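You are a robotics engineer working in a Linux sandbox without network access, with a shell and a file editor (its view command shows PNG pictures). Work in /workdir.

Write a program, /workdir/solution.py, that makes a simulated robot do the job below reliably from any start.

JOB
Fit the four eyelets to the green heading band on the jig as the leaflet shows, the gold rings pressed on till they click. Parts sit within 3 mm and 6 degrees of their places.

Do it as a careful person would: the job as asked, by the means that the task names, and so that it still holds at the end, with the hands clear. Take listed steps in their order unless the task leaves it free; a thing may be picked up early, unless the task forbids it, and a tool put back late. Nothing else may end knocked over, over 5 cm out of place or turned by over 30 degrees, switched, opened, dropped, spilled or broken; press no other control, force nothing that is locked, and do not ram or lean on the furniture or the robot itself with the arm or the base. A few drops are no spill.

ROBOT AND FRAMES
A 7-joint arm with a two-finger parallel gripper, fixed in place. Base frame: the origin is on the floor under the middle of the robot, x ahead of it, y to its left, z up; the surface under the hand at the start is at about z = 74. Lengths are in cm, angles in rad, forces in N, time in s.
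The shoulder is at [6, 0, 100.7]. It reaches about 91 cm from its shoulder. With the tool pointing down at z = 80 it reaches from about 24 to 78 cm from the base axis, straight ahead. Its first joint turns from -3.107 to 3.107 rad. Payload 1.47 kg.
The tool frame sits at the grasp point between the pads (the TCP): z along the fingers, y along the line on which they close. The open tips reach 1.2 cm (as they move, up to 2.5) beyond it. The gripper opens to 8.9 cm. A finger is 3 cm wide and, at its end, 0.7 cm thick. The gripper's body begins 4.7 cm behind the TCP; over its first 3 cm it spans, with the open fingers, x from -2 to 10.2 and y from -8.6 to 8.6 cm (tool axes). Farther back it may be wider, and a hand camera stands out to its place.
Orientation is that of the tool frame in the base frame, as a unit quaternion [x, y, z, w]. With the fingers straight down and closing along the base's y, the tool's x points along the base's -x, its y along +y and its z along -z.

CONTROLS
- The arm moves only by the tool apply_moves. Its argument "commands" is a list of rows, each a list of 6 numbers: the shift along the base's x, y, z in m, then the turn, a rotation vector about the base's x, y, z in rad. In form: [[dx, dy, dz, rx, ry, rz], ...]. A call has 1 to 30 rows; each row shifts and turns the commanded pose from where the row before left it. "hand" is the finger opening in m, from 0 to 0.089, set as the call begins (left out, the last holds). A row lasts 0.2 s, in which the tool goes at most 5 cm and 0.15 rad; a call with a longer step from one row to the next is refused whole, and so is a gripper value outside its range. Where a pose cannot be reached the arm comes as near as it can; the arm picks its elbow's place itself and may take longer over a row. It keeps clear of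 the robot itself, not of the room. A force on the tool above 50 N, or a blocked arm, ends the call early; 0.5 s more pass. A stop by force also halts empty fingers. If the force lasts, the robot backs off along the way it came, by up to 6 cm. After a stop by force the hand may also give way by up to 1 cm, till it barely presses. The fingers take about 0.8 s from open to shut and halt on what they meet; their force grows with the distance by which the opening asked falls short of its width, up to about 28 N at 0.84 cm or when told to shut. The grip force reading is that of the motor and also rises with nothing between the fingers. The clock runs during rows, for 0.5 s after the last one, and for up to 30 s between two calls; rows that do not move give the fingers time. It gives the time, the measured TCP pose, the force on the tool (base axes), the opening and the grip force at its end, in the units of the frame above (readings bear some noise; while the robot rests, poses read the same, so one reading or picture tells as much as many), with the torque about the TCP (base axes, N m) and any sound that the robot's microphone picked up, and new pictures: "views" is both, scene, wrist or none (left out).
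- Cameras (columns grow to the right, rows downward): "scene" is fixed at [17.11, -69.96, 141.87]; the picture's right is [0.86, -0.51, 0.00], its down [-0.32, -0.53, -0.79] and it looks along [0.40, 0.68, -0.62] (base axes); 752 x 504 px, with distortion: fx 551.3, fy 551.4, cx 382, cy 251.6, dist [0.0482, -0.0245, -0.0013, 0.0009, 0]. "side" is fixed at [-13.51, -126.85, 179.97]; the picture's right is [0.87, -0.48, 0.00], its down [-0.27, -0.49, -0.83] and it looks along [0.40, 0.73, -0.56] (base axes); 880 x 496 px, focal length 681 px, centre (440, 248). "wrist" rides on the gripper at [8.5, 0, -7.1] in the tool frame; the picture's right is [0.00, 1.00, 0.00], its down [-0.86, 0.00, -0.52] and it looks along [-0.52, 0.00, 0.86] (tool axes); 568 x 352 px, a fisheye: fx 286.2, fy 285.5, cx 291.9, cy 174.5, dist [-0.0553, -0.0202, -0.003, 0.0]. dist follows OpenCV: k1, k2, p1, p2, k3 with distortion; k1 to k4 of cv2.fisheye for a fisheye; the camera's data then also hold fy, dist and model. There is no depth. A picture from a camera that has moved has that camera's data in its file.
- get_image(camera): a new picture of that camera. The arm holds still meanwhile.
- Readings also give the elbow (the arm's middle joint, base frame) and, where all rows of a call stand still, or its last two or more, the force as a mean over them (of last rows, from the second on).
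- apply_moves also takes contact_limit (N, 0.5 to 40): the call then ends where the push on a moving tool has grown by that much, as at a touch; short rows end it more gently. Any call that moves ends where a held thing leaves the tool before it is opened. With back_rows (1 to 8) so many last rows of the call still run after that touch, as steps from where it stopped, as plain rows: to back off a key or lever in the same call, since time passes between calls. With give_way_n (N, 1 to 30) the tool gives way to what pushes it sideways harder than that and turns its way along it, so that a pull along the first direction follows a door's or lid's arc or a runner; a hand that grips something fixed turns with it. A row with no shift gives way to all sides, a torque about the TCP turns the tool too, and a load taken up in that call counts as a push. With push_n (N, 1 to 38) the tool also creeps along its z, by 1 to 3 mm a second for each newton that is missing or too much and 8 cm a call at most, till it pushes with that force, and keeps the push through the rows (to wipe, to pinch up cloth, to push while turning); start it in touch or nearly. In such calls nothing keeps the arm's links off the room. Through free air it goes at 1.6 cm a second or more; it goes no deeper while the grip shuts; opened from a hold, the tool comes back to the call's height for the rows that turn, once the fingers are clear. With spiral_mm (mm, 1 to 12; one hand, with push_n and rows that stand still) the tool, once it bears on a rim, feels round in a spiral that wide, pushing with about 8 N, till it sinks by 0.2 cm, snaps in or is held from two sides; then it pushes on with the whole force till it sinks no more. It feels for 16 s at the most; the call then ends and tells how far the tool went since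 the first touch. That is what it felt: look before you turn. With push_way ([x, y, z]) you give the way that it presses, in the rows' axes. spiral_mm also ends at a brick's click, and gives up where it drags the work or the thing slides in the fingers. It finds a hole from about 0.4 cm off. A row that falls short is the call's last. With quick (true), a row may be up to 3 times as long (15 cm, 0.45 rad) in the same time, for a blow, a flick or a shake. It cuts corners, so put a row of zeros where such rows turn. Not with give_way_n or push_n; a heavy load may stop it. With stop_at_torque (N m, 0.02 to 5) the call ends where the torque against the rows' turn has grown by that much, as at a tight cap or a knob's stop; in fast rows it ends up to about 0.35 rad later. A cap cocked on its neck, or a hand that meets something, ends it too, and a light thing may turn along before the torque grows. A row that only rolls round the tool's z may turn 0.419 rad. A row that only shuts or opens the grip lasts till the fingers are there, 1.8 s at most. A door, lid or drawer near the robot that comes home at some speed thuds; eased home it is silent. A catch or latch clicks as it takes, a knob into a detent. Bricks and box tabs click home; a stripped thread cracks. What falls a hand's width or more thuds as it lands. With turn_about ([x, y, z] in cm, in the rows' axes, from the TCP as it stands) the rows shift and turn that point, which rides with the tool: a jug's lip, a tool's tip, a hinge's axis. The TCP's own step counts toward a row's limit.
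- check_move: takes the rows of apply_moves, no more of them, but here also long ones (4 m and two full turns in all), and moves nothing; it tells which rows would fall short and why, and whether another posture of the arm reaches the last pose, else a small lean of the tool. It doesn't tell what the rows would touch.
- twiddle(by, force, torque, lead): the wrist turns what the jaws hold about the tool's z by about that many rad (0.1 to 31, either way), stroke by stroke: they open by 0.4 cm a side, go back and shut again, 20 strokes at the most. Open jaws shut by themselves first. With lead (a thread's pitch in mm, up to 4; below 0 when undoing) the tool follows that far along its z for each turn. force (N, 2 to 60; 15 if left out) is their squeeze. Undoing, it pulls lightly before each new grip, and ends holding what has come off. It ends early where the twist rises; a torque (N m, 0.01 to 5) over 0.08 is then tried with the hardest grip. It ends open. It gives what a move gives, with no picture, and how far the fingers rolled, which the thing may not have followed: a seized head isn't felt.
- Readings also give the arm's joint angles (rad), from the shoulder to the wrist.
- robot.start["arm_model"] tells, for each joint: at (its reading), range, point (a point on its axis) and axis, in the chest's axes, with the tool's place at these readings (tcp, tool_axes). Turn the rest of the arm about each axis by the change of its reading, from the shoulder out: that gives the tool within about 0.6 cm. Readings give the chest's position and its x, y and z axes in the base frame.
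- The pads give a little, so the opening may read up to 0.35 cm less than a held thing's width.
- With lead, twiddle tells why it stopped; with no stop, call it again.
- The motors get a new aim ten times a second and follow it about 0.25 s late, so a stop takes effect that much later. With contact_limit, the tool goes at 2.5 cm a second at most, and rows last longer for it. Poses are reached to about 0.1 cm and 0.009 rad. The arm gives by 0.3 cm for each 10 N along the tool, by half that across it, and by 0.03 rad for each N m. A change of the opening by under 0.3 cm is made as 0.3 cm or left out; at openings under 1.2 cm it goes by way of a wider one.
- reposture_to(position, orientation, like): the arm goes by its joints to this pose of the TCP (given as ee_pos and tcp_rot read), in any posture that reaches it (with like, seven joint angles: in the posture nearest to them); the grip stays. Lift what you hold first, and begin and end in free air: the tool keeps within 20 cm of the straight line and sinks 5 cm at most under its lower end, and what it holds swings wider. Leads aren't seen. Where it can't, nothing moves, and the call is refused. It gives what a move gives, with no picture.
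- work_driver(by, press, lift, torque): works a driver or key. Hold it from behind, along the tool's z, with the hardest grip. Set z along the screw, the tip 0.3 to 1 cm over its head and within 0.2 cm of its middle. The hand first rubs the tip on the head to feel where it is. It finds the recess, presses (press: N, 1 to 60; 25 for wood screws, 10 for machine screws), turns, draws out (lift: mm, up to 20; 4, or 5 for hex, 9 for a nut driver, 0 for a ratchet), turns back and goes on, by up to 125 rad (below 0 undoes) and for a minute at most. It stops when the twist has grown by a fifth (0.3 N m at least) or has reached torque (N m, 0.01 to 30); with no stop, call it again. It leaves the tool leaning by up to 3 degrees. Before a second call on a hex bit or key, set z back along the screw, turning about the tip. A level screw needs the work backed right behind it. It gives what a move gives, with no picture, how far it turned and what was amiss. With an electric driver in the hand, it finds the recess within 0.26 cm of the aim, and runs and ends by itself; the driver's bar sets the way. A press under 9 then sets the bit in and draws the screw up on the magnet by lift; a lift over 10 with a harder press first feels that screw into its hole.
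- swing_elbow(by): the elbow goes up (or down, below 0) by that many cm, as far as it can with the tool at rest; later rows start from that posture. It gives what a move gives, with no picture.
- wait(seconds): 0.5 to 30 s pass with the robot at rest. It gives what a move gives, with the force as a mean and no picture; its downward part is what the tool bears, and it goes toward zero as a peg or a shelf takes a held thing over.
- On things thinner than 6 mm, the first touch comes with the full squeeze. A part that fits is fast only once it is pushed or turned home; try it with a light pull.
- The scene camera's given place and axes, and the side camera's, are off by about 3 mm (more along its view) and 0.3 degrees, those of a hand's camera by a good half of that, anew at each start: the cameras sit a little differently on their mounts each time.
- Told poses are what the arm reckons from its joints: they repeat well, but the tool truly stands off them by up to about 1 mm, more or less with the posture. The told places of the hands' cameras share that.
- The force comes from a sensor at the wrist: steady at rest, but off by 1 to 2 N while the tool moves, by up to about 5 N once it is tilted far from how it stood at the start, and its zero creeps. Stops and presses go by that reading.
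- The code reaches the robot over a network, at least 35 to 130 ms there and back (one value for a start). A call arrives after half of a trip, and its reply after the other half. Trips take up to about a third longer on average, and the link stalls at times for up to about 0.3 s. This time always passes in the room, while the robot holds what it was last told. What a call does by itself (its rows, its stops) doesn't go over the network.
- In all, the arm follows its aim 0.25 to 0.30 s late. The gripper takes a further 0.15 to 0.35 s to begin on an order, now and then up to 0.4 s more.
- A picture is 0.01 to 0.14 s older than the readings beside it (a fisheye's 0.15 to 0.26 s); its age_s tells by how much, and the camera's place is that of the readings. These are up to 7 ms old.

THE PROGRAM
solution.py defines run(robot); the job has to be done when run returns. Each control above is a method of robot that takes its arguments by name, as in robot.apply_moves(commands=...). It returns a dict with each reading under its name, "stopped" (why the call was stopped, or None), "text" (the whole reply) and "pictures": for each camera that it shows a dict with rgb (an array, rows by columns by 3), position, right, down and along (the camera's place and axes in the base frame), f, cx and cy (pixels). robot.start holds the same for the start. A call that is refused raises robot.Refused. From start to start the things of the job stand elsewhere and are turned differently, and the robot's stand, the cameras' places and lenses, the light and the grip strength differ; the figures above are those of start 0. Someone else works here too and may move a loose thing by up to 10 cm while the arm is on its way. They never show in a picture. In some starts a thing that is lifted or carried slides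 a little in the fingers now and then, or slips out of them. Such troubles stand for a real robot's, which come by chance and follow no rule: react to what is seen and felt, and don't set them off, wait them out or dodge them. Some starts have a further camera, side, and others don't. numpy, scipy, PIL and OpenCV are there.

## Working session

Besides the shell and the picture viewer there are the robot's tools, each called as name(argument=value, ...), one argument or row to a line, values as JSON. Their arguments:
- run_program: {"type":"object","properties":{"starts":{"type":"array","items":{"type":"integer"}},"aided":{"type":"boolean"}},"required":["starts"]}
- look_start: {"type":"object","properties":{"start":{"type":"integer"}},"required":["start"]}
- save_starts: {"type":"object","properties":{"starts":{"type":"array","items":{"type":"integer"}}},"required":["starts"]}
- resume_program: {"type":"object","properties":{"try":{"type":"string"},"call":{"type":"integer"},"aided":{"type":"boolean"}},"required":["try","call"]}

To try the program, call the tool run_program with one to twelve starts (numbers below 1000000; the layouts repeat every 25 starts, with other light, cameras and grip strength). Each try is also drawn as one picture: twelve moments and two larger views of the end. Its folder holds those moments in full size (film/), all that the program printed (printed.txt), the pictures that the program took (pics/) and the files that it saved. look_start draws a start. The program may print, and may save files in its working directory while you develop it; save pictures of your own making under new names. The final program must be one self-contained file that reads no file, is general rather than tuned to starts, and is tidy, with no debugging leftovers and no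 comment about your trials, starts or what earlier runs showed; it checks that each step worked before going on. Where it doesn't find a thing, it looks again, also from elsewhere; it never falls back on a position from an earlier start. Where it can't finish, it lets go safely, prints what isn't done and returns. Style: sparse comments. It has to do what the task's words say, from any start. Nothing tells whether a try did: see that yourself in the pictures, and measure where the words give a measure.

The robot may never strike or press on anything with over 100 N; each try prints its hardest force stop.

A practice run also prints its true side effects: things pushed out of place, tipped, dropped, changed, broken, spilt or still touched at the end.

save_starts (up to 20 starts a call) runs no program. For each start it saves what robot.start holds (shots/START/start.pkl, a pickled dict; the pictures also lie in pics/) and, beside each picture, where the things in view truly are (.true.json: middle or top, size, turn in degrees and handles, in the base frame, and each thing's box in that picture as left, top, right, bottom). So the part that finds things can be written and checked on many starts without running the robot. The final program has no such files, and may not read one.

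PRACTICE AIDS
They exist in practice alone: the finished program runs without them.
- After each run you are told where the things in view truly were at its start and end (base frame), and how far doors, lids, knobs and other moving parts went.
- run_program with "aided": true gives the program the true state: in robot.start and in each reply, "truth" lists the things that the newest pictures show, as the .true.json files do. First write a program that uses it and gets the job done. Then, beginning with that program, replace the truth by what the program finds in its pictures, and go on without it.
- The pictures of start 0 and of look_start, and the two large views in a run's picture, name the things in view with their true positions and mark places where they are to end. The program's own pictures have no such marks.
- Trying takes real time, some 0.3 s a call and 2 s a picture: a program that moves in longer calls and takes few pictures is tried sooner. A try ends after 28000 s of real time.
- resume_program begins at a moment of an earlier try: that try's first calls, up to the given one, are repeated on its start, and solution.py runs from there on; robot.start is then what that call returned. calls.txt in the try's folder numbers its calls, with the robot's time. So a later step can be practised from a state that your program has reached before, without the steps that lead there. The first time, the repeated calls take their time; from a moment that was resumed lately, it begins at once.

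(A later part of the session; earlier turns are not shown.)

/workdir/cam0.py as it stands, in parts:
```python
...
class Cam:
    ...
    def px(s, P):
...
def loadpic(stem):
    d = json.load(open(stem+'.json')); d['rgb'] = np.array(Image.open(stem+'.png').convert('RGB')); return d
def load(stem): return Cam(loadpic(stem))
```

```bash
cd /workdir; cat > tmp/a.py <<'EOF'
import sys,os,pickle; sys.path.insert(0,'/workdir')
from cam0 import *
from scipy.spatial.transform import Rotation as Rot
np.set_printoptions(precision=2,suppress=True,linewidth=200)
ims=[]
def col(c,P):
    uv=c.px(P).round().astype(int); ok=(uv[:,0]>=0)&(uv[:,1]>=0)&(uv[:,0]<c.rgb.shape[1])&(uv[:,1]<c.rgb.shape[0])
    if ok.sum()<3: return '       -        '
    v=np.median(c.rgb[uv[ok,1],uv[ok,0]],0)+1e-3; return '%3d %5.2f %5.2f |'%(v[0],v[1]/v[0],v[2]/v[0])
t=np.linspace(0,6.28,20); C=np.stack([np.cos(t),np.sin(t),0*t],1)
for i in sorted(map(int,os.listdir('shots'))):
    d=pickle.load(open(f'shots/{i}/start.pkl','rb'))
    T=json.load(open(f'shots/{i}/pics/000_scene.true.json'))['things']
    b=np.array([x['centre'] for x in T if x['name']=='heading band'][0])
    s=f'{i:2d} {len(d["pictures"])} '
    for n in ('scene','wrist'):
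        c=Cam(d['pictures'][n])
        s+=col(c,b+[-25,0,-1.8]+C*[4,20,0])+col(c,b+[-13,0,-.3]+C*[3,20,0])+col(c,np.vstack([x['centre']+C*1.9+[0,0,-.3] for x in T if x['name']=='collar ring']))
        if n=='scene': s+=col(c,np.vstack([x['centre']+C*1.9+[0,0,.4] for x in T if x['name']=='face ring']))+col(c,b+C*[2,2,0])+'|'
    R=Rot.from_quat(d['tcp_rot']).as_matrix()
    print(s,R.T@(c.o-d['ee_pos']),c.f[0],b[:2])
    ims.append(c.rgb)
W=np.vstack([np.hstack(ims[k*5:k*5+5]) for k in range(7)])
Image.fromarray(W).resize((1704,1478)).save('tmp/m.png')
EOF
python3 tmp/a.py
```

```text
 0 3 120  0.56  0.48 |150  0.76  0.49 |122  0.84  0.75 |112  0.59  0.41 | 77  1.23  0.96 ||124  0.63  0.55 |149  0.78  0.51 |140  0.92  0.85 | [ 8.54 -0.01 -6.98] 286.2 [68.2  0. ]
 1 3 118  0.60  0.53 |148  0.79  0.52 |132  0.95  0.86 |154  0.79  0.47 | 63  1.33  0.99 ||128  0.59  0.51 |162  0.78  0.51 |154  0.95  0.88 | [ 8.59 -0.07 -7.01] 286.2 [ 68.2 -10. ]
 2 3 149  0.54  0.46 |195  0.75  0.47 |141  0.75  0.67 |129  0.61  0.25 |109  1.17  0.91 ||142  0.62  0.54 |175  0.80  0.51 |172  0.97  0.88 | [ 8.41 -0.   -6.99] 286.2 [68.2  0. ]
 3 3 117  0.56  0.48 |149  0.76  0.50 |112  0.85  0.75 |128  0.73  0.30 | 73  1.25  1.00 ||120  0.59  0.54 |147  0.76  0.51 |143  0.94  0.89 | [ 8.46  0.02 -7.  ] 286.2 [ 68.2 -10. ]
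 4 3 137  0.59  0.53 |173  0.83  0.55 |132  0.97  0.92 |148  0.80  0.38 | 86  1.31  1.08 ||111  0.63  0.57 |132  0.81  0.54 |125  0.96  0.91 | [ 8.56  0.02 -7.03] 286.2 [68.2  0. ]
 5 3 119  0.56  0.47 |148  0.72  0.45 |139  0.90  0.79 | 99  0.62  0.26 | 56  1.34  0.91 ||115  0.55  0.45 |143  0.75  0.46 |143  0.90  0.79 | [ 8.47 -0.09 -7.  ] 286.2 [68.2  0. ]
 6 3 106  0.56  0.52 |142  0.78  0.52 | 99  0.65  0.60 |100  0.61  0.46 | 66  1.31  1.04 ||105  0.62  0.57 |138  0.79  0.54 |144  0.99  0.93 | [ 8.48  0.11 -6.98] 286.2 [68.2  0. ]
 7 3 121  0.64  0.57 |161  0.80  0.56 |134  0.93  0.84 |119  0.64  0.45 | 61  1.42  1.01 ||118  0.59  0.52 |150  0.76  0.48 |143  0.96  0.87 | [ 8.45 -0.02 -6.96] 286.2 [68.2  0. ]
 8 3 129  0.56  0.46 |157  0.75  0.46 |147  0.91  0.80 |160  0.77  0.36 | 72  1.26  0.92 ||133  0.58  0.46 |161  0.77  0.46 |134  0.86  0.74 | [ 8.57 -0.01 -7.03] 286.2 [68.2 10. ]
 9 3 121  0.56  0.47 |156  0.74  0.47 |159  0.90  0.83 |143  0.76  0.34 | 62  1.32  0.95 ||135  0.56  0.48 |160  0.72  0.46 |143  0.85  0.76 | [ 8.57  0.01 -6.98] 286.2 [68.2  0. ]
10 3 119  0.54  0.44 |159  0.72  0.46 |149  0.89  0.79 |118  0.66  0.33 | 77  1.20  0.92 ||114  0.59  0.50 |147  0.73  0.47 |135  0.90  0.80 | [ 8.56  0.03 -7.01] 286.2 [68.2  0. ]
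11 3 107  0.58  0.52 |137  0.78  0.50 |105  0.84  0.74 |111  0.57  0.48 | 58  1.36  1.03 ||103  0.58  0.51 |133  0.77  0.51 |130  0.89  0.85 | [ 8.56 -0.02 -7.03] 286.2 [68.2  0. ]
12 3 139  0.54  0.45 |174  0.77  0.47 |169  0.93  0.81 |127  0.64  0.33 | 94  1.20  0.93 ||142  0.55  0.45 |170  0.74  0.45 |168  0.90  0.78 | [ 8.53  0.05 -6.97] 286.2 [73.2  0. ]
13 3 120  0.56  0.47 |151  0.77  0.48 |154  0.93  0.83 |137  0.75  0.31 | 74  1.27  0.96 ||136  0.59  0.50 |166  0.77  0.48 |161  0.90  0.80 | [ 8.45  0.04 -6.99] 286.2 [68.2  0. ]
14 3  88  0.55  0.48 |119  0.74  0.48 |118  0.92  0.84 | 97  0.56  0.41 | 59  1.24  0.97 || 94  0.55  0.47 |123  0.74  0.47 |119  0.92  0.82 | [ 8.58 -0.03 -7.01] 286.2 [68.2  5. ]
25 3 116  0.56  0.50 |150  0.78  0.52 |134  0.92  0.85 |149  0.77  0.41 | 56  1.43  1.04 ||116  0.58  0.50 |147  0.76  0.49 |135  0.85  0.76 | [ 8.49  0.06 -6.98] 286.2 [68.2  0. ]
26 3 113  0.58  0.49 |135  0.75  0.46 |132  0.93  0.83 |126  0.76  0.37 | 57  1.30  0.90 ||131  0.54  0.44 |159  0.72  0.44 |141  0.88  0.75 | [ 8.44 -0.05 -6.98] 286.2 [ 68.2 -10. ]
27 3 138  0.54  0.43 |181  0.77  0.46 |135  0.86  0.72 |150  0.72  0.29 | 99  1.17  0.88 ||136  0.56  0.45 |169  0.76  0.44 |106  0.81  0.68 | [ 8.63 -0.03 -7.01] 286.2 [68.2  0. ]
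28 3 117  0.53  0.42 |148  0.74  0.45 |105  0.76  0.52 | 99  0.58  0.36 | 63  1.23  0.85 ||135  0.53  0.43 |163  0.73  0.43 |153  0.87  0.74 | [ 8.46  0.06 -6.99] 286.2 [ 68.2 -10. ]
29 3 106  0.57  0.50 |132  0.75  0.48 |118  0.92  0.82 |105  0.57  0.43 | 60  1.30  0.97 || 98  0.55  0.46 |125  0.73  0.46 |126  0.87  0.79 | [ 8.48  0.07 -6.97] 286.2 [68.2  0. ]
30 3  95  0.54  0.44 |128  0.74  0.46 | 90  0.75  0.64 |102  0.55  0.43 | 55  1.29  0.91 ||125  0.58  0.48 |156  0.75  0.46 |146  0.93  0.79 | [ 8.45  0.06 -7.  ] 286.2 [68.2  0. ]
31 3 111  0.55  0.45 |145  0.76  0.48 |108  0.84  0.75 |125  0.72  0.33 | 73  1.24  0.98 ||124  0.60  0.52 |150  0.75  0.49 |141  0.92  0.83 | [ 8.57  0.03 -6.98] 286.2 [68.2  0. ]
32 3 104  0.64  0.60 |131  0.82  0.61 |136  0.97  0.93 |150  0.82  0.47 | 46  1.52  1.12 ||106  0.59  0.51 |129  0.76  0.49 |135  0.94  0.86 | [ 8.56  0.08 -7.  ] 286.2 [68.2  0. ]
33 3 113  0.57  0.52 |145  0.76  0.53 |146  0.94  0.91 |113  0.62  0.44 | 73  1.24  1.06 ||109  0.60  0.58 |141  0.78  0.56 |125  0.91  0.90 | [ 8.46  0.03 -6.99] 286.2 [68.2 10. ]
34 3 113  0.56  0.49 |154  0.75  0.50 |100  0.78  0.72 |111  0.60  0.43 | 75  1.24  1.00 ||109  0.54  0.48 |146  0.74  0.49 |140  0.89  0.83 | [ 8.53 -0.03 -7.  ] 286.2 [68.2  0. ]
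35 3 121  0.54  0.46 |153  0.76  0.48 |112  0.84  0.75 |137  0.74  0.32 | 78  1.21  0.95 ||115  0.63  0.58 |140  0.82  0.55 |135  1.00  0.93 | [ 8.52  0.1  -6.98] 286.2 [68.2  0. ]
36 3 114  0.54  0.41 |148  0.71  0.42 |113  0.79  0.63 |110  0.56  0.28 | 58  1.26  0.82 ||187  0.57  0.46 |241  0.73  0.46 |249  0.90  0.79 | [ 8.49 -0.06 -7.01] 286.2 [68.2  0. ]
37 3 126  0.55  0.47 |157  0.74  0.48 |147  0.90  0.82 |121  0.69  0.30 | 75  1.25  0.96 ||114  0.57  0.50 |139  0.74  0.47 |139  0.92  0.84 | [ 8.56  0.   -7.05] 286.2 [73.2  0. ]
38 3 113  0.59  0.50 |144  0.78  0.50 |126  0.87  0.76 |107  0.76  0.40 | 61  1.41  1.04 || 98  0.62  0.54 |119  0.78  0.51 |110  0.96  0.88 | [ 8.41  0.04 -7.  ] 286.2 [68.2  0. ]
39 3 129  0.56  0.49 |151  0.73  0.48 |147  0.87  0.80 |110  0.60  0.37 | 75  1.25  0.97 ||138  0.57  0.50 |158  0.74  0.48 |162  0.91  0.83 | [ 8.6  -0.02 -6.96] 286.2 [68.2  5. ]
51 3 118  0.88  0.85 |164  0.95  0.94 |145  0.94  0.88 |105  0.72  0.40 | 65  1.32  1.03 ||121  0.55  0.48 |146  0.75  0.49 |139  0.91  0.85 | [ 8.56  0.05 -6.99] 286.2 [ 68.2 -10. ]
53 3 140  0.56  0.47 |179  0.75  0.47 |147  0.84  0.73 |205  0.78  0.43 | 76  1.36  0.96 ||136  0.63  0.54 |167  0.79  0.50 |158  0.94  0.84 | [ 8.58 -0.06 -6.98] 286.2 [ 68.2 -10. ]
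58 3 116  0.59  0.49 |142  0.79  0.48 | 95  0.63  0.51 |104  0.77  0.42 | 57  1.41  0.97 ||124  0.58  0.50 |149  0.78  0.49 |139  0.96  0.86 | [ 8.57  0.04 -7.02] 286.2 [68.2 10. ]
60 3 132  0.55  0.50 |166  0.75  0.51 |137  0.88  0.86 |127  0.67  0.42 | 85  1.22  1.02 ||157  0.62  0.59 |179  0.78  0.56 |165  0.96  0.93 | [ 8.57  0.03 -6.98] 286.2 [68.2  0. ]
64 3 131  0.51  0.41 |168  0.70  0.42 |174  0.85  0.74 |149  0.70  0.31 | 68  1.18  0.79 ||123  0.51  0.41 |161  0.71  0.42 |158  0.84  0.71 | [ 8.46 -0.04 -7.  ] 286.2 [68.2  5. ]
```

View /workdir/tmp/m.png

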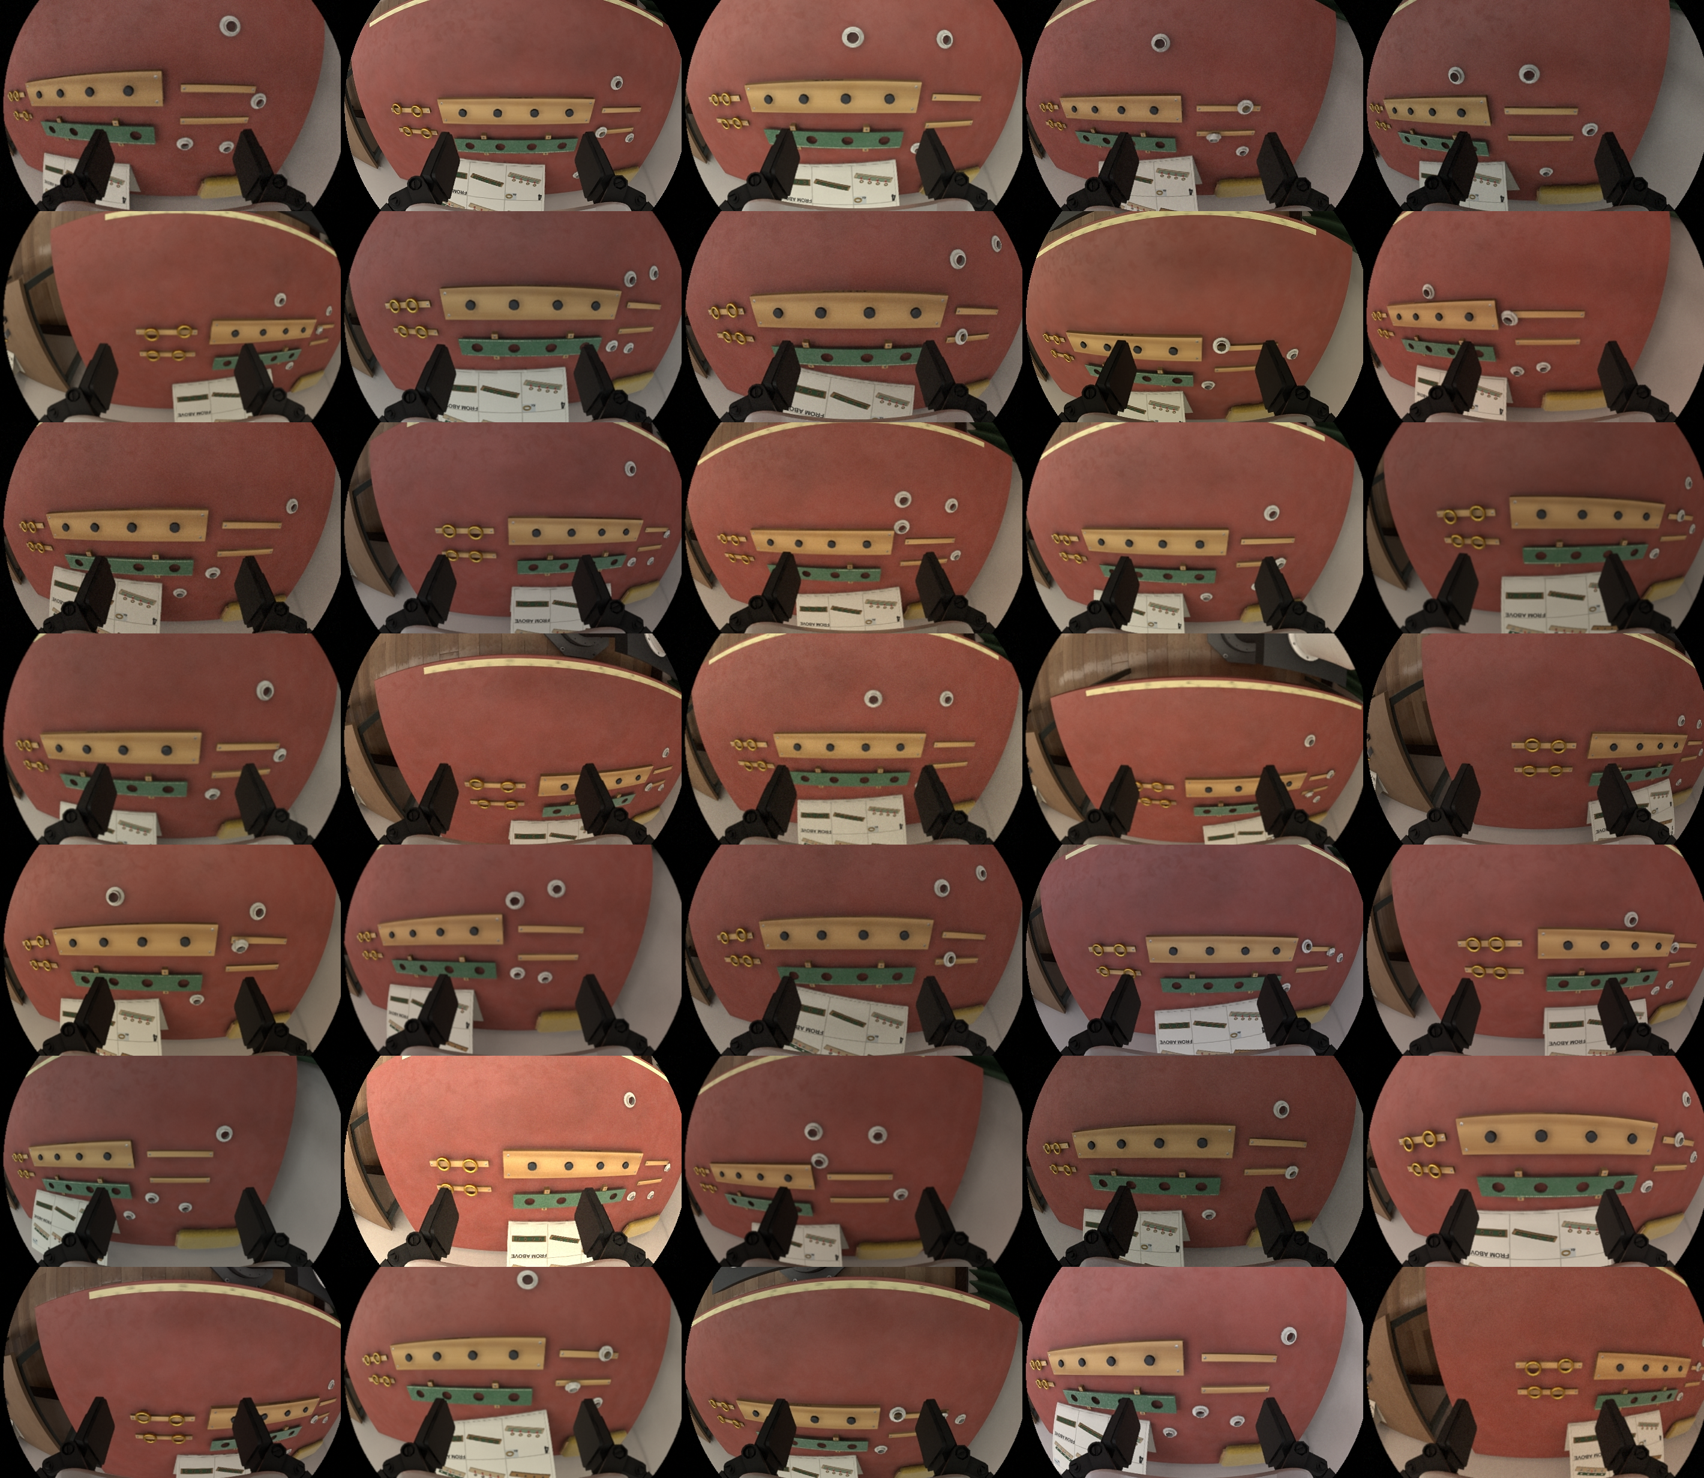

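```bash
mkdir -p /workdir/src; cd /workdir; cat > src/a_head.py <<'EOF'
"""Fit four eyelets to the heading band: collars on the pegs, band over them, gold rings pressed on."""
from dataclasses import dataclass

import cv2
import numpy as np
from scipy import ndimage
from scipy.spatial.transform import Rotation

# Lengths in cm. A part's frame lies in the middle of its underside, z along its axis.
UP = np.array([0.0, 0.0, 1.0])
TABLE_Z = 74.0
STATIONS = (-15.0, -5.0, 5.0, 15.0)
JIG_SIZE = (46.0, 8.6, 1.5)
BAND_SIZE = (40.0, 6.0, 0.36)
LEAFLET_SIZE = (19.3, 42.0, 26.5)
SLAT_H, REST_H = 0.9, 1.6
RING_R, BARREL_R, BORE_R = 2.25, 1.5, 1.3
FLANGE_H, COLLAR_H, GOLD_H = 0.4, 1.4, 0.8
FULL_OPEN = 8.85


# ---------------------------------------------------------------- geometry

def turn(rotvec):
    return Rotation.from_rotvec(rotvec).as_matrix()


def rotvec(R):
    return Rotation.from_matrix(R).as_rotvec()


def norm(v):
    return np.linalg.norm(v, axis=-1)


def wrap(angle, period=2 * np.pi):
    return (angle + period / 2) % period - period / 2


def aligning(a, b):
    """The shortest rotation that takes the direction a to b."""
    axis = np.cross(a, b)
    return turn(axis / (norm(axis) + 1e-12) * np.arctan2(norm(axis), np.dot(a, b)))


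def tool_axes(heading, lean=0.0):
    """Fingers down, the camera's side towards heading, the tips leaning that way."""
    return turn(UP * heading) @ turn([0, -lean, 0]) @ np.diag([1.0, -1.0, -1.0])


def tip_reach(opening):
    """How far the finger tips stand beyond the TCP."""
    return float(np.interp(opening, [0, 1.5, 3, 4.5, 6, 7, 8.9], [2.47, 2.5, 2.46, 2.35, 2.11, 1.88, 1.22]))


def lattice(*axes):
    return np.stack(np.meshgrid(*axes, indexing="ij"), -1).astype(float)


def box_points(low, high, step):
    axes = [np.linspace(a, b, int(np.ceil(abs(b - a) / step)) + 1) for a, b in zip(low, high)]
    return lattice(*axes).reshape(-1, 3)


@dataclass(eq=False)
class Pose:
    R: np.ndarray
    p: np.ndarray

    def __call__(self, points):
        return np.asarray(points, float) @ self.R.T + self.p

    def __matmul__(self, other):
        return Pose(self.R @ other.R, self(other.p))

    def inv(self):
        return Pose(self.R.T, -self.R.T @ self.p)

    def shifted(self, by):
        return Pose(self.R, self.p + by)

    @property
    def axis(self):
        return self.R[:, 2]

    @property
    def heading(self):
        return np.arctan2(self.R[1, 0], self.R[0, 0])

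    @property
    def tilt(self):
        return np.arccos(np.clip(self.R[2, 2], -1, 1))


def level(p, heading=0.0):
    return Pose(turn(UP * heading), np.array(p, float))


def tool_pose(reply):
    return Pose(Rotation.from_quat(reply["tcp_rot"]).as_matrix(), np.array(reply["ee_pos"], float))


EOF
cat > src/b_view.py <<'EOF'
# ---------------------------------------------------------------- pictures

def ramp(value, low, high):
    return np.clip((value - low) / (high - low), 0, 1)


def white_balance(rgb):
    """Gains that make the red table top read (1, 0.61, 0.58) and grey things neutral."""
    pixels = cv2.blur(np.asarray(rgb, np.float32), (5, 5)).reshape(-1, 3) + 1
    r, g, b = pixels.T
    red = (r > 45) & (g < 0.7 * r) & (b > 0.72 * g)
    if red.sum() < 500:
        return np.array([1, 1.07, 1.18]) / 125
    return np.array([1, 0.61, 0.58]) / np.median(pixels[red], axis=0)


class View:
    """A picture with its camera and soft colour classes."""

    def __init__(self, picture, gains=None, mount=None, reply=None):
        u, _, vt = np.linalg.svd(np.array([picture["right"], picture["down"], picture["along"]], float).T)
        self.pose = Pose(u @ vt, np.array(picture["position"], float))
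        if mount is not None:
            self.pose = self.pose @ mount
        self.focal = np.array([picture["f"], picture.get("fy", picture["f"])])
        self.centre = np.array([picture["cx"], picture["cy"]])
        self.dist = np.array(picture.get("dist", np.zeros(5)), float)
        self.fisheye = picture.get("model") == "fisheye"
        raw = np.asarray(picture["rgb"], np.float32)
        gains = white_balance(raw) if gains is None else gains
        self.rgb = cv2.GaussianBlur(raw * gains.astype(np.float32), (0, 0), 0.7)
        self.clear = np.ones(raw.shape[:2], np.float32)
        if reply is not None:
            self.mask_hand(tool_pose(reply), reply["grip_width"])
        self.classify(ramp(cv2.blur(raw.min(axis=2), (3, 3)), 205, 230))

    def classify(self, glare):
        r, g, b = np.moveaxis(self.rgb, -1, 0)
        top = self.rgb.max(axis=2) + 0.03
        pale = ramp((top - 0.03 - self.rgb.min(axis=2)) / top, 0.36, 0.12)
        yellow = (g - b) / top
        self.maps = {
            "grey": np.maximum(pale, glare),
            "white": np.maximum(pale * ramp(top, 0.5, 0.8), glare),
            "dark": ramp(r, 0.95, 0.3),
            "peg": ramp(top, 0.8, 0.55) * pale,
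            "green": ramp((g - r) / top, -0.1, 0.25),
            "gold": ramp(b / top, 0.52, 0.3) * ramp((r - g) / top, -0.1, 0.05) * ramp(top, 0.1, 0.25),
            "wood": ramp(yellow, 0.1, 0.18) * ramp((r - g) / top, 0.0, 0.08),
            "table": ramp(yellow, 0.18, 0.1) * ramp((r - g) / top, 0.15, 0.27),
        }

    def mask_hand(self, tool, opening):
        tip, half = tip_reach(opening), opening / 2
        for side in (-1, 1):
            for low, high in (((-1.6, half - 0.08, -4.5), (1.6, half + 0.95, tip + 0.1)),
                              ((-1.6, half, -4.5), (1.6, half + 1.6, tip - 1.4)),
                              ((-1.8, half + 0.5, -5.5), (1.8, half + 4.5, tip - 4.0))):
                outline = self.project(tool(box_points(low, high, 1.0) * [1, side, 1]))
                cv2.fillConvexPoly(self.clear, cv2.convexHull(outline.round().astype(np.int32)), 0)
        rows, cols = np.indices(self.clear.shape)
        self.clear[np.hypot(cols - self.centre[0], rows - self.centre[1]) > 0.95 * self.focal[0]] = 0
        self.clear[rows > self.centre[1] + 0.53 * self.focal[1]] = 0

    def project(self, points):
        x, y, z = np.moveaxis((np.asarray(points, float) - self.pose.p) @ self.pose.R, -1, 0)
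        k = self.dist
        if self.fisheye:
            off = np.hypot(x, y) + 1e-9
            t = np.minimum(np.arctan2(off, z), 1.3)
            scale = t * np.polyval([k[3], k[2], k[1], k[0], 1], t * t) / off
            flat = np.stack([x * scale, y * scale], -1)
        else:
            x, y = (np.clip(v / np.maximum(z, 1e-3), -1, 1) for v in (x, y))
            r2 = x * x + y * y
            scale = np.polyval([k[4], k[1], k[0], 1], r2)
            flat = np.stack([x * scale + 2 * k[2] * x * y + k[3] * (r2 + 2 * x * x),
                             y * scale + 2 * k[3] * x * y + k[2] * (r2 + 2 * y * y)], -1)
        return flat * self.focal + self.centre

    @staticmethod
    def sample(image, pixels):
        return ndimage.map_coordinates(image, [pixels[..., 1], pixels[..., 0]], order=1)

    def sees(self, points):
        return self.sample(self.clear, self.project(points)) > 0.99

    def share(self, colour, points):
        """How much each point looks like that colour; 0 where it is hidden."""
        return self.sample(self.maps[colour] * self.clear, self.project(points))


EOF
cat > src/c_fit.py <<'EOF'
# ---------------------------------------------------------------- outline fitting

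def section(r0, r1, h0, h1):
    return [(r0, h0), (r1, h0), (r1, h1), (r0, h1)]


class Shape:
    """Convex (radius, height) sections spun about z and repeated along x."""

    def __init__(self, colour, sections, sides=("outer", "inner"), creases=(), stations=(0.0,)):
        self.colour, self.sides, self.creases, self.stations = colour, sides, creases, stations
        self.sections = [np.array(s, float) for s in sections]
        self.height = max(s[:, 1].max() for s in self.sections)

    def contains(self, points):
        r, h = np.hypot(points[..., 0], points[..., 1]), points[..., 2]
        inside = np.zeros(r.shape, bool)
        for corners in self.sections:
            edges = np.roll(corners, -1, 0) - corners
            inside |= np.all([e[0] * (h - c[1]) >= e[1] * (r - c[0]) for c, e in zip(corners, edges)], axis=0)
        return inside

    def outline(self, eye):
        """Points of the edges seen from eye, their outward normals, and which lie on the silhouette."""
        angles = np.linspace(0, 2 * np.pi, 60, endpoint=False)
        radial = np.stack([np.cos(angles), np.sin(angles), 0 * angles], -1)
        found = []
        for station in self.stations:
            middle = np.array([station, 0, 0])
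            local = eye - middle
            flat_eye = np.stack([radial @ local, np.full(len(radial), local[2])], -1)
            curves = [(radial * r + UP * h, -radial + 0.5 * UP, False) for r, h in self.creases]
            for corners in self.sections:
                rays = corners - flat_eye[:, None]
                bearing = np.arctan2(rays[..., 0], np.abs(rays[..., 1]))
                for side in self.sides:
                    sign = 1 if side == "outer" else -1
                    pick = (sign * bearing).argmax(axis=1)
                    ray = rays[np.arange(len(rays)), pick]
                    ray *= sign * np.sign(local[2]) / norm(ray)[:, None]
                    curves.append((radial * corners[pick, :1] + UP * corners[pick, 1:],
                                   UP * ray[:, :1] - radial * ray[:, 1:], True))
            for points, normals, silhouette in curves:
                sight = (local - points) / norm(local - points)[:, None]
                steps = np.arange(-3.5 if silhouette else 0.1, 3.5, 0.1)[:, None, None]
                free = ~self.contains(points + 0.05 * normals + steps * sight).any(axis=0)
                found.append((points[free] + middle, normals[free], np.full(free.sum(), silhouette)))
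        return [np.concatenate(column) for column in zip(*found)]


COLLAR = Shape("grey", [section(BORE_R, RING_R, 0, FLANGE_H), section(BORE_R, BARREL_R, FLANGE_H, COLLAR_H)],
               creases=[(BORE_R, COLLAR_H)])
GOLD = Shape("gold", [[(1.6, 0), (RING_R, 0), (RING_R, 0.55), (2.22, 0.67), (2.13, 0.77), (2.0, GOLD_H),
                       (1.6, GOLD_H)]])
RIM = Shape("white", [section(BORE_R, BARREL_R, COLLAR_H - 0.02, COLLAR_H)], sides=("inner",))
PEG_SECTION = [(0, 0), (1.2, 0), (1.2, 0.6), (0.85, 1.0), (0, 1.0)]
PEG = Shape("dark", [PEG_SECTION], sides=("outer",))
JIG = Shape("dark", [PEG_SECTION], sides=("outer",), stations=STATIONS)
BAND = Shape("green", [section(1.62, 2.6, 0, BAND_SIZE[2])], sides=("inner",), stations=STATIONS)


def match_edges(shape, view, pose, reach):
    """Model points, picture normals, found edges and weights. Reach 0 asks for the finest search."""
    points, normals, silhouette = shape.outline(pose.inv()(view.pose.p))
    pixels = view.project(pose(points))
    middles = np.array(shape.stations)[np.abs(points[:, :1] - shape.stations).argmin(axis=1)]
    tangents = np.cross(UP, points - middles[:, None] * [1, 0, 0])
    across = (view.project(pose(points + 0.01 * tangents)) - pixels)[:, ::-1] * [1, -1]
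    outward = view.project(pose(points + 0.01 * normals)) - pixels
    across *= (np.sign((across * outward).sum(axis=1)) / (norm(across) + 1e-9))[:, None]
    keep = (view.sample(view.clear, pixels) > 0.99) & (silhouette | (reach == 0))
    points, pixels, across, silhouette = points[keep], pixels[keep], across[keep], silhouette[keep]

    offsets = np.arange(-(reach or 2) - 1, (reach or 2) + 1.1, 0.5)
    line = pixels[:, None] + offsets[:, None] * across[:, None]
    if reach:
        profile = view.sample(view.maps[shape.colour], line)
        slope = (profile[:, :-4] - profile[:, 4:]) / 0.4
    else:
        profile = np.stack([view.sample(view.rgb[..., c], line) for c in range(3)], -1)
        slope = norm(profile[:, :-4] - profile[:, 4:]) / 0.25
    clear = view.sample(view.clear, line) > 0.99
    slope = slope * (clear[:, :-4] & clear[:, 4:])
    offsets = offsets[2:-2]
    best = (slope * (1 - 0.3 * bool(reach) * (offsets / offsets[-1]) ** 2)).argmax(axis=1)
    inner, rows = np.clip(best, 1, len(offsets) - 2), np.arange(len(best))
    before, peak, after = (slope[rows, inner + k] for k in (-1, 0, 1))
    shift = offsets[inner] + np.clip(0.25 * (after - before) / (np.abs(2 * peak - before - after) + 1e-6), -0.3, 0.3)
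    weight = ramp(peak, 0.15, 1.0) * (best == inner) * (before > 0) * (after > 0)
    return points, across, pixels + shift[:, None] * across, weight


@dataclass(eq=False)
class Fit:
    pose: Pose
    values: np.ndarray
    quality: float


def fit_outline(shape, views, place, spread, reaches=(8, 5, 3, 3, 0, 0), start=None):
    """Adjust the values of place(values, view), each expected within its spread of 0, to the pictures."""
    spread = np.array(spread, float)
    values = np.zeros(len(spread)) if start is None else np.array(start, float)

    def misses(matches, trial):
        return np.concatenate([((view.project(place(trial, view)(points)) - edges) * across).sum(axis=1)
                               for view, (points, across, edges, _) in zip(views, matches)])

    for reach in reaches:
        matches = [match_edges(shape, view, place(values, view), reach) for view in views]
        strength = np.concatenate([m[3] for m in matches])
        miss = misses(matches, values)
        slopes = np.stack([misses(matches, values + d) - miss for d in np.diag(spread * 1e-3)], -1) * 1e3
        step, noise = np.zeros(len(spread)), max(1.0, reach)
        for width in (2.0, 1.0, 0.5, 0.4):
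            weight = strength / (1 + ((miss + slopes @ step) / (width * noise)) ** 2) / noise ** 2
            step = -np.linalg.solve(slopes.T * weight @ slopes + np.eye(len(spread)),
                                    slopes.T * weight @ miss + values / spread)
        values = values + step * spread
    matches = [match_edges(shape, view, place(values, view), 4) for view in views]
    hits = ramp(np.concatenate([m[3] for m in matches]), 0, 0.3) * ramp(np.abs(misses(matches, values)), 2.2, 0.8)
    return Fit(place(values, views[-1]), values, hits.sum() / max(len(hits), 25))


def fit_free(shape, views, guess, shift=(1, 1, 1), twist=(0.3, 0.3, 1e-4), **options):
    """Fit a pose near guess; shift and twist give the freedom along and about the base's axes."""
    def place(values, _):
        return Pose(turn(values[3:]) @ guess.R, guess.p + values[:3])
    return fit_outline(shape, views, place, [*shift, *twist], **options)


def fit_level(shape, views, guess, shift=1.0, rise=1e-3, spin=1e-4, **options):
    return fit_free(shape, views, guess, (shift, shift, rise), (1e-4, 1e-4, spin), **options)


def best_of(fits):
    return max(fits, key=lambda fit: fit.quality)


def calibrate(views, jig):
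    """The jig's pose and the error of the hand camera's mount, from several views of the pegs."""
    def unpack(v):
        return level(jig.p + v[:3], jig.heading + v[3]), Pose(turn(v[7:]), v[4:7])

    def place(values, view):
        pose, mount = unpack(values)
        return view.pose @ mount.inv() @ view.pose.inv() @ pose

    spread = [1, 1, 0.01, 0.05] + [0.3] * 3 + [0.005] * 3
    fit = fit_outline(JIG, views, place, spread, reaches=(12, 8, 5, 3, 0, 0))
    return (*unpack(fit.values), fit.quality)


EOF
cat > dev.py <<'EOF'
import glob, json, numpy as np, cv2, time, pickle, os, sys
from PIL import Image
np.set_printoptions(precision=3,suppress=True,linewidth=200)
open('/workdir/tmp/lib.py','w').write(''.join(open(f).read() for f in sorted(glob.glob('/workdir/src/*.py'))))
sys.path.insert(0,'/workdir/tmp')
import lib
from lib import *
from cam0 import loadpic
a_=np.arctan2(0.5177,0.8556)
CAM=Pose(np.array([[0,1,0],[-np.cos(a_),0,-np.sin(a_)],[-np.sin(a_),0,np.cos(a_)]]).T,np.array([8.54,0,-6.98]))
def wview(stem,w,gains=None,mount=None):
    pic=loadpic(stem); v=View(pic,gains)
    T=v.pose@CAM.inv()
    v=View(pic,gains,mount,dict(ee_pos=T.p,tcp_rot=Rotation.from_matrix(T.R).as_quat(),grip_width=w)); v.tool=T
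    return v
def draw(view,items,half=65,size=390,text='',at=None):
    c=view.project(items[0][1].p+0.6*items[0][1].axis if at is None else at); s=size/(2*half)
    M=np.array([[s,0,size/2-s*c[0]],[0,s,size/2-s*c[1]]])
    im=(np.clip(view.rgb/1.5,0,1)**0.8*255); im[...,2]+=40*(view.clear<1)
    im=cv2.warpAffine(np.clip(im,0,255).astype(np.uint8),M,(size,size),flags=cv2.INTER_CUBIC)
    for sh,pose in items:
        pts,ac,ed,w=match_edges(sh,view,pose,0)
        for p in view.project(pose(pts)): cv2.circle(im,tuple(((p-c)*s+size/2).round().astype(int).tolist()),1,(0,255,255),-1)
    cv2.putText(im,text,(3,14),0,0.45,(255,255,0))
    return im
def sheet(ims,cols,out='/workdir/tmp/m.png'):
    ims=list(ims)
    while len(ims)%cols: ims.append(ims[0]*0)
    Image.fromarray(np.vstack([np.hstack(ims[i:i+cols]) for i in range(0,len(ims),cols)])).save(out)
EOF
cat > tmp/a.py <<'EOF'
import sys; sys.path.insert(0,'/workdir')
from dev import *
D='runs/004_start0/pics/%03d_wrist'
G=white_balance(loadpic(D%0)['rgb'])
V=[wview(D%n,8.88,G) for n in (3,7,10,14,17,21)]
t=time.time(); jig,mount,q=calibrate(V,level([55,-0.2,75.5],np.pi/2)); print(time.time()-t,jig.p,jig.heading,mount.p,rotvec(mount.R),q)
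pickle.dump((mount.R,mount.p),open('tmp/mount0.pkl','wb'))
ims=[]
for n in (3,7,10,14,17,21):
    v=wview(D%n,8.88,G,mount)
    for s in STATIONS:
        g=level(jig([s,0,0])); f=fit_level(PEG,[v],g)
        if f.quality>.5: print(n,s,f.pose.p-g.p,round(f.quality,2))
    if n in (10,17): ims.append(draw(v,[(PEG,level(jig([5,0,0])))],40))
def T(sh,n,w,p,h=0,**k):
    v=wview(D%n,w,G,mount); t=time.time(); f=fit_free(sh,[v],level(p,h),**k)
    print(n,f.pose.p-p,f.pose.axis,round(f.quality,2),round(time.time()-t,2)); ims.append(draw(v,[(sh,f.pose)],text=str(n),at=f.pose([5,0,0]) if sh is BAND else None))
T(COLLAR,25,5,[72.4,28,74]);T(COLLAR,40,5,[40.9,36.4,74]);T(COLLAR,45,3,[40.9,36.4,74]);T(COLLAR,72,5,[74.4,40.4,74]);T(COLLAR,78,3,[74.4,40.4,81])
T(COLLAR,49,3,[55.2,-5,77.3]);T(COLLAR,81,3,[55.2,15,77.3]);T(COLLAR,53,4.5,[55.2,-5,75.5])
T(BAND,86,8,[68.2,0,75.6],np.pi/2,twist=(.2,.2,.1));T(BAND,93,6,[68.2,0,80.7],np.pi/2,twist=(.2,.2,.1))
T(RIM,99,7.5,[55.2,5,75.5],twist=(1e-3,)*3)
T(GOLD,100,6,[55.2,-32.7,74.9]);T(GOLD,104,4.4,[55.2,-32.7,74.9]);T(GOLD,106,4.4,[55.2,-32.7,80.9]);T(GOLD,109,4.4,[55.2,15,77.7]);T(GOLD,122,6,[55.2,15,76.4]);T(GOLD,146,6,[63.9,-30.4,74.9]);T(GOLD,143,6,[55.2,5,76.3])
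sheet(ims,5)
EOF
python3 tmp/a.py
```

```text
0.08580493927001953 [55.154 -0.047 75.5  ] 1.572100222475625 [0.089 0.173 0.163] [-0.002  0.004 -0.   ] 0.9572706864997204
3 -15.0 [-0.007  0.001 -0.   ] 0.97
3 -5.0 [ 0.004 -0.018  0.   ] 1.0
3 5.0 [ 0.013 -0.005  0.   ] 1.0
3 15.0 [0.011 0.034 0.   ] 1.0
7 -15.0 [-0.013  0.049 -0.   ] 0.9
7 -5.0 [-0.012 -0.012  0.   ] 0.99
7 5.0 [-0.007 -0.018 -0.   ] 1.0
10 -5.0 [-0.016  0.031  0.   ] 0.84
10 5.0 [-0.011 -0.02   0.   ] 0.99
10 15.0 [-0.005  0.001  0.   ] 0.68
14 -15.0 [0.018 0.002 0.   ] 0.95
14 -5.0 [0.008 0.014 0.   ] 0.97
14 5.0 [0.004 0.025 0.   ] 1.0
14 15.0 [0.005 0.01  0.   ] 1.0
17 -15.0 [ 0.037 -0.019  0.   ] 0.92
17 -5.0 [ 0.013 -0.017  0.   ] 0.99
17 5.0 [ 0.014 -0.016  0.   ] 0.99
17 15.0 [ 0.028 -0.065  0.   ] 1.0
21 -15.0 [-0.012  0.003  0.   ] 0.72
21 -5.0 [-0.019  0.036  0.   ] 1.0
21 5.0 [-0.012  0.032  0.   ] 1.0
25 [-0.097 -0.084 -0.07 ] [-0.05  -0.012  0.999] 0.69 0.01
40 [-0.007 -0.112 -0.158] [ 0.003 -0.051  0.999] 0.63 0.01
45 [-0.087 -0.66  -0.667] [-0.     0.018  1.   ] 0.47 0.01
72 [-0.04   0.023  0.001] [-0.052 -0.026  0.998] 0.69 0.01
78 [-0.077 -0.027 -0.124] [-0.024 -0.014  1.   ] 0.84 0.01
49 [-0.059 -0.124 -0.172] [-0.005 -0.01   1.   ] 0.5 0.01
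81 [-0.058 -0.071 -0.056] [-0.001 -0.071  0.997] 0.54 0.01
53 [-0.214 -0.392 -0.41 ] [0.002 0.003 1.   ] 0.34 0.01
86 [ 0.221 -0.342 -0.017] [0.011 0.011 1.   ] 0.97 0.01
93 [-0.095 -0.005  0.011] [ 0.01  -0.007  1.   ] 0.52 0.01
99 [-0.18  -0.317 -0.714] [0. 0. 1.] 0.97 0.01
100 [ 0.114 -0.503 -0.823] [-0.046  0.144  0.989] 0.61 0.01
104 [-0.096 -0.089 -0.015] [0.006 0.026 1.   ] 0.7 0.01
106 [-0.019 -0.189 -0.113] [0.009 0.041 0.999] 0.76 0.01
109 [-0.104 -0.054  0.14 ] [0.01  0.003 1.   ] 0.58 0.01
122 [ 0.015 -0.606 -0.741] [0.072 0.177 0.982] 0.46 0.01
146 [ 0.145 -0.475 -0.668] [-0.005  0.117  0.993] 0.66 0.01
143 [-0.01  -0.386 -0.558] [0.017 0.059 0.998] 0.37 0.01
```

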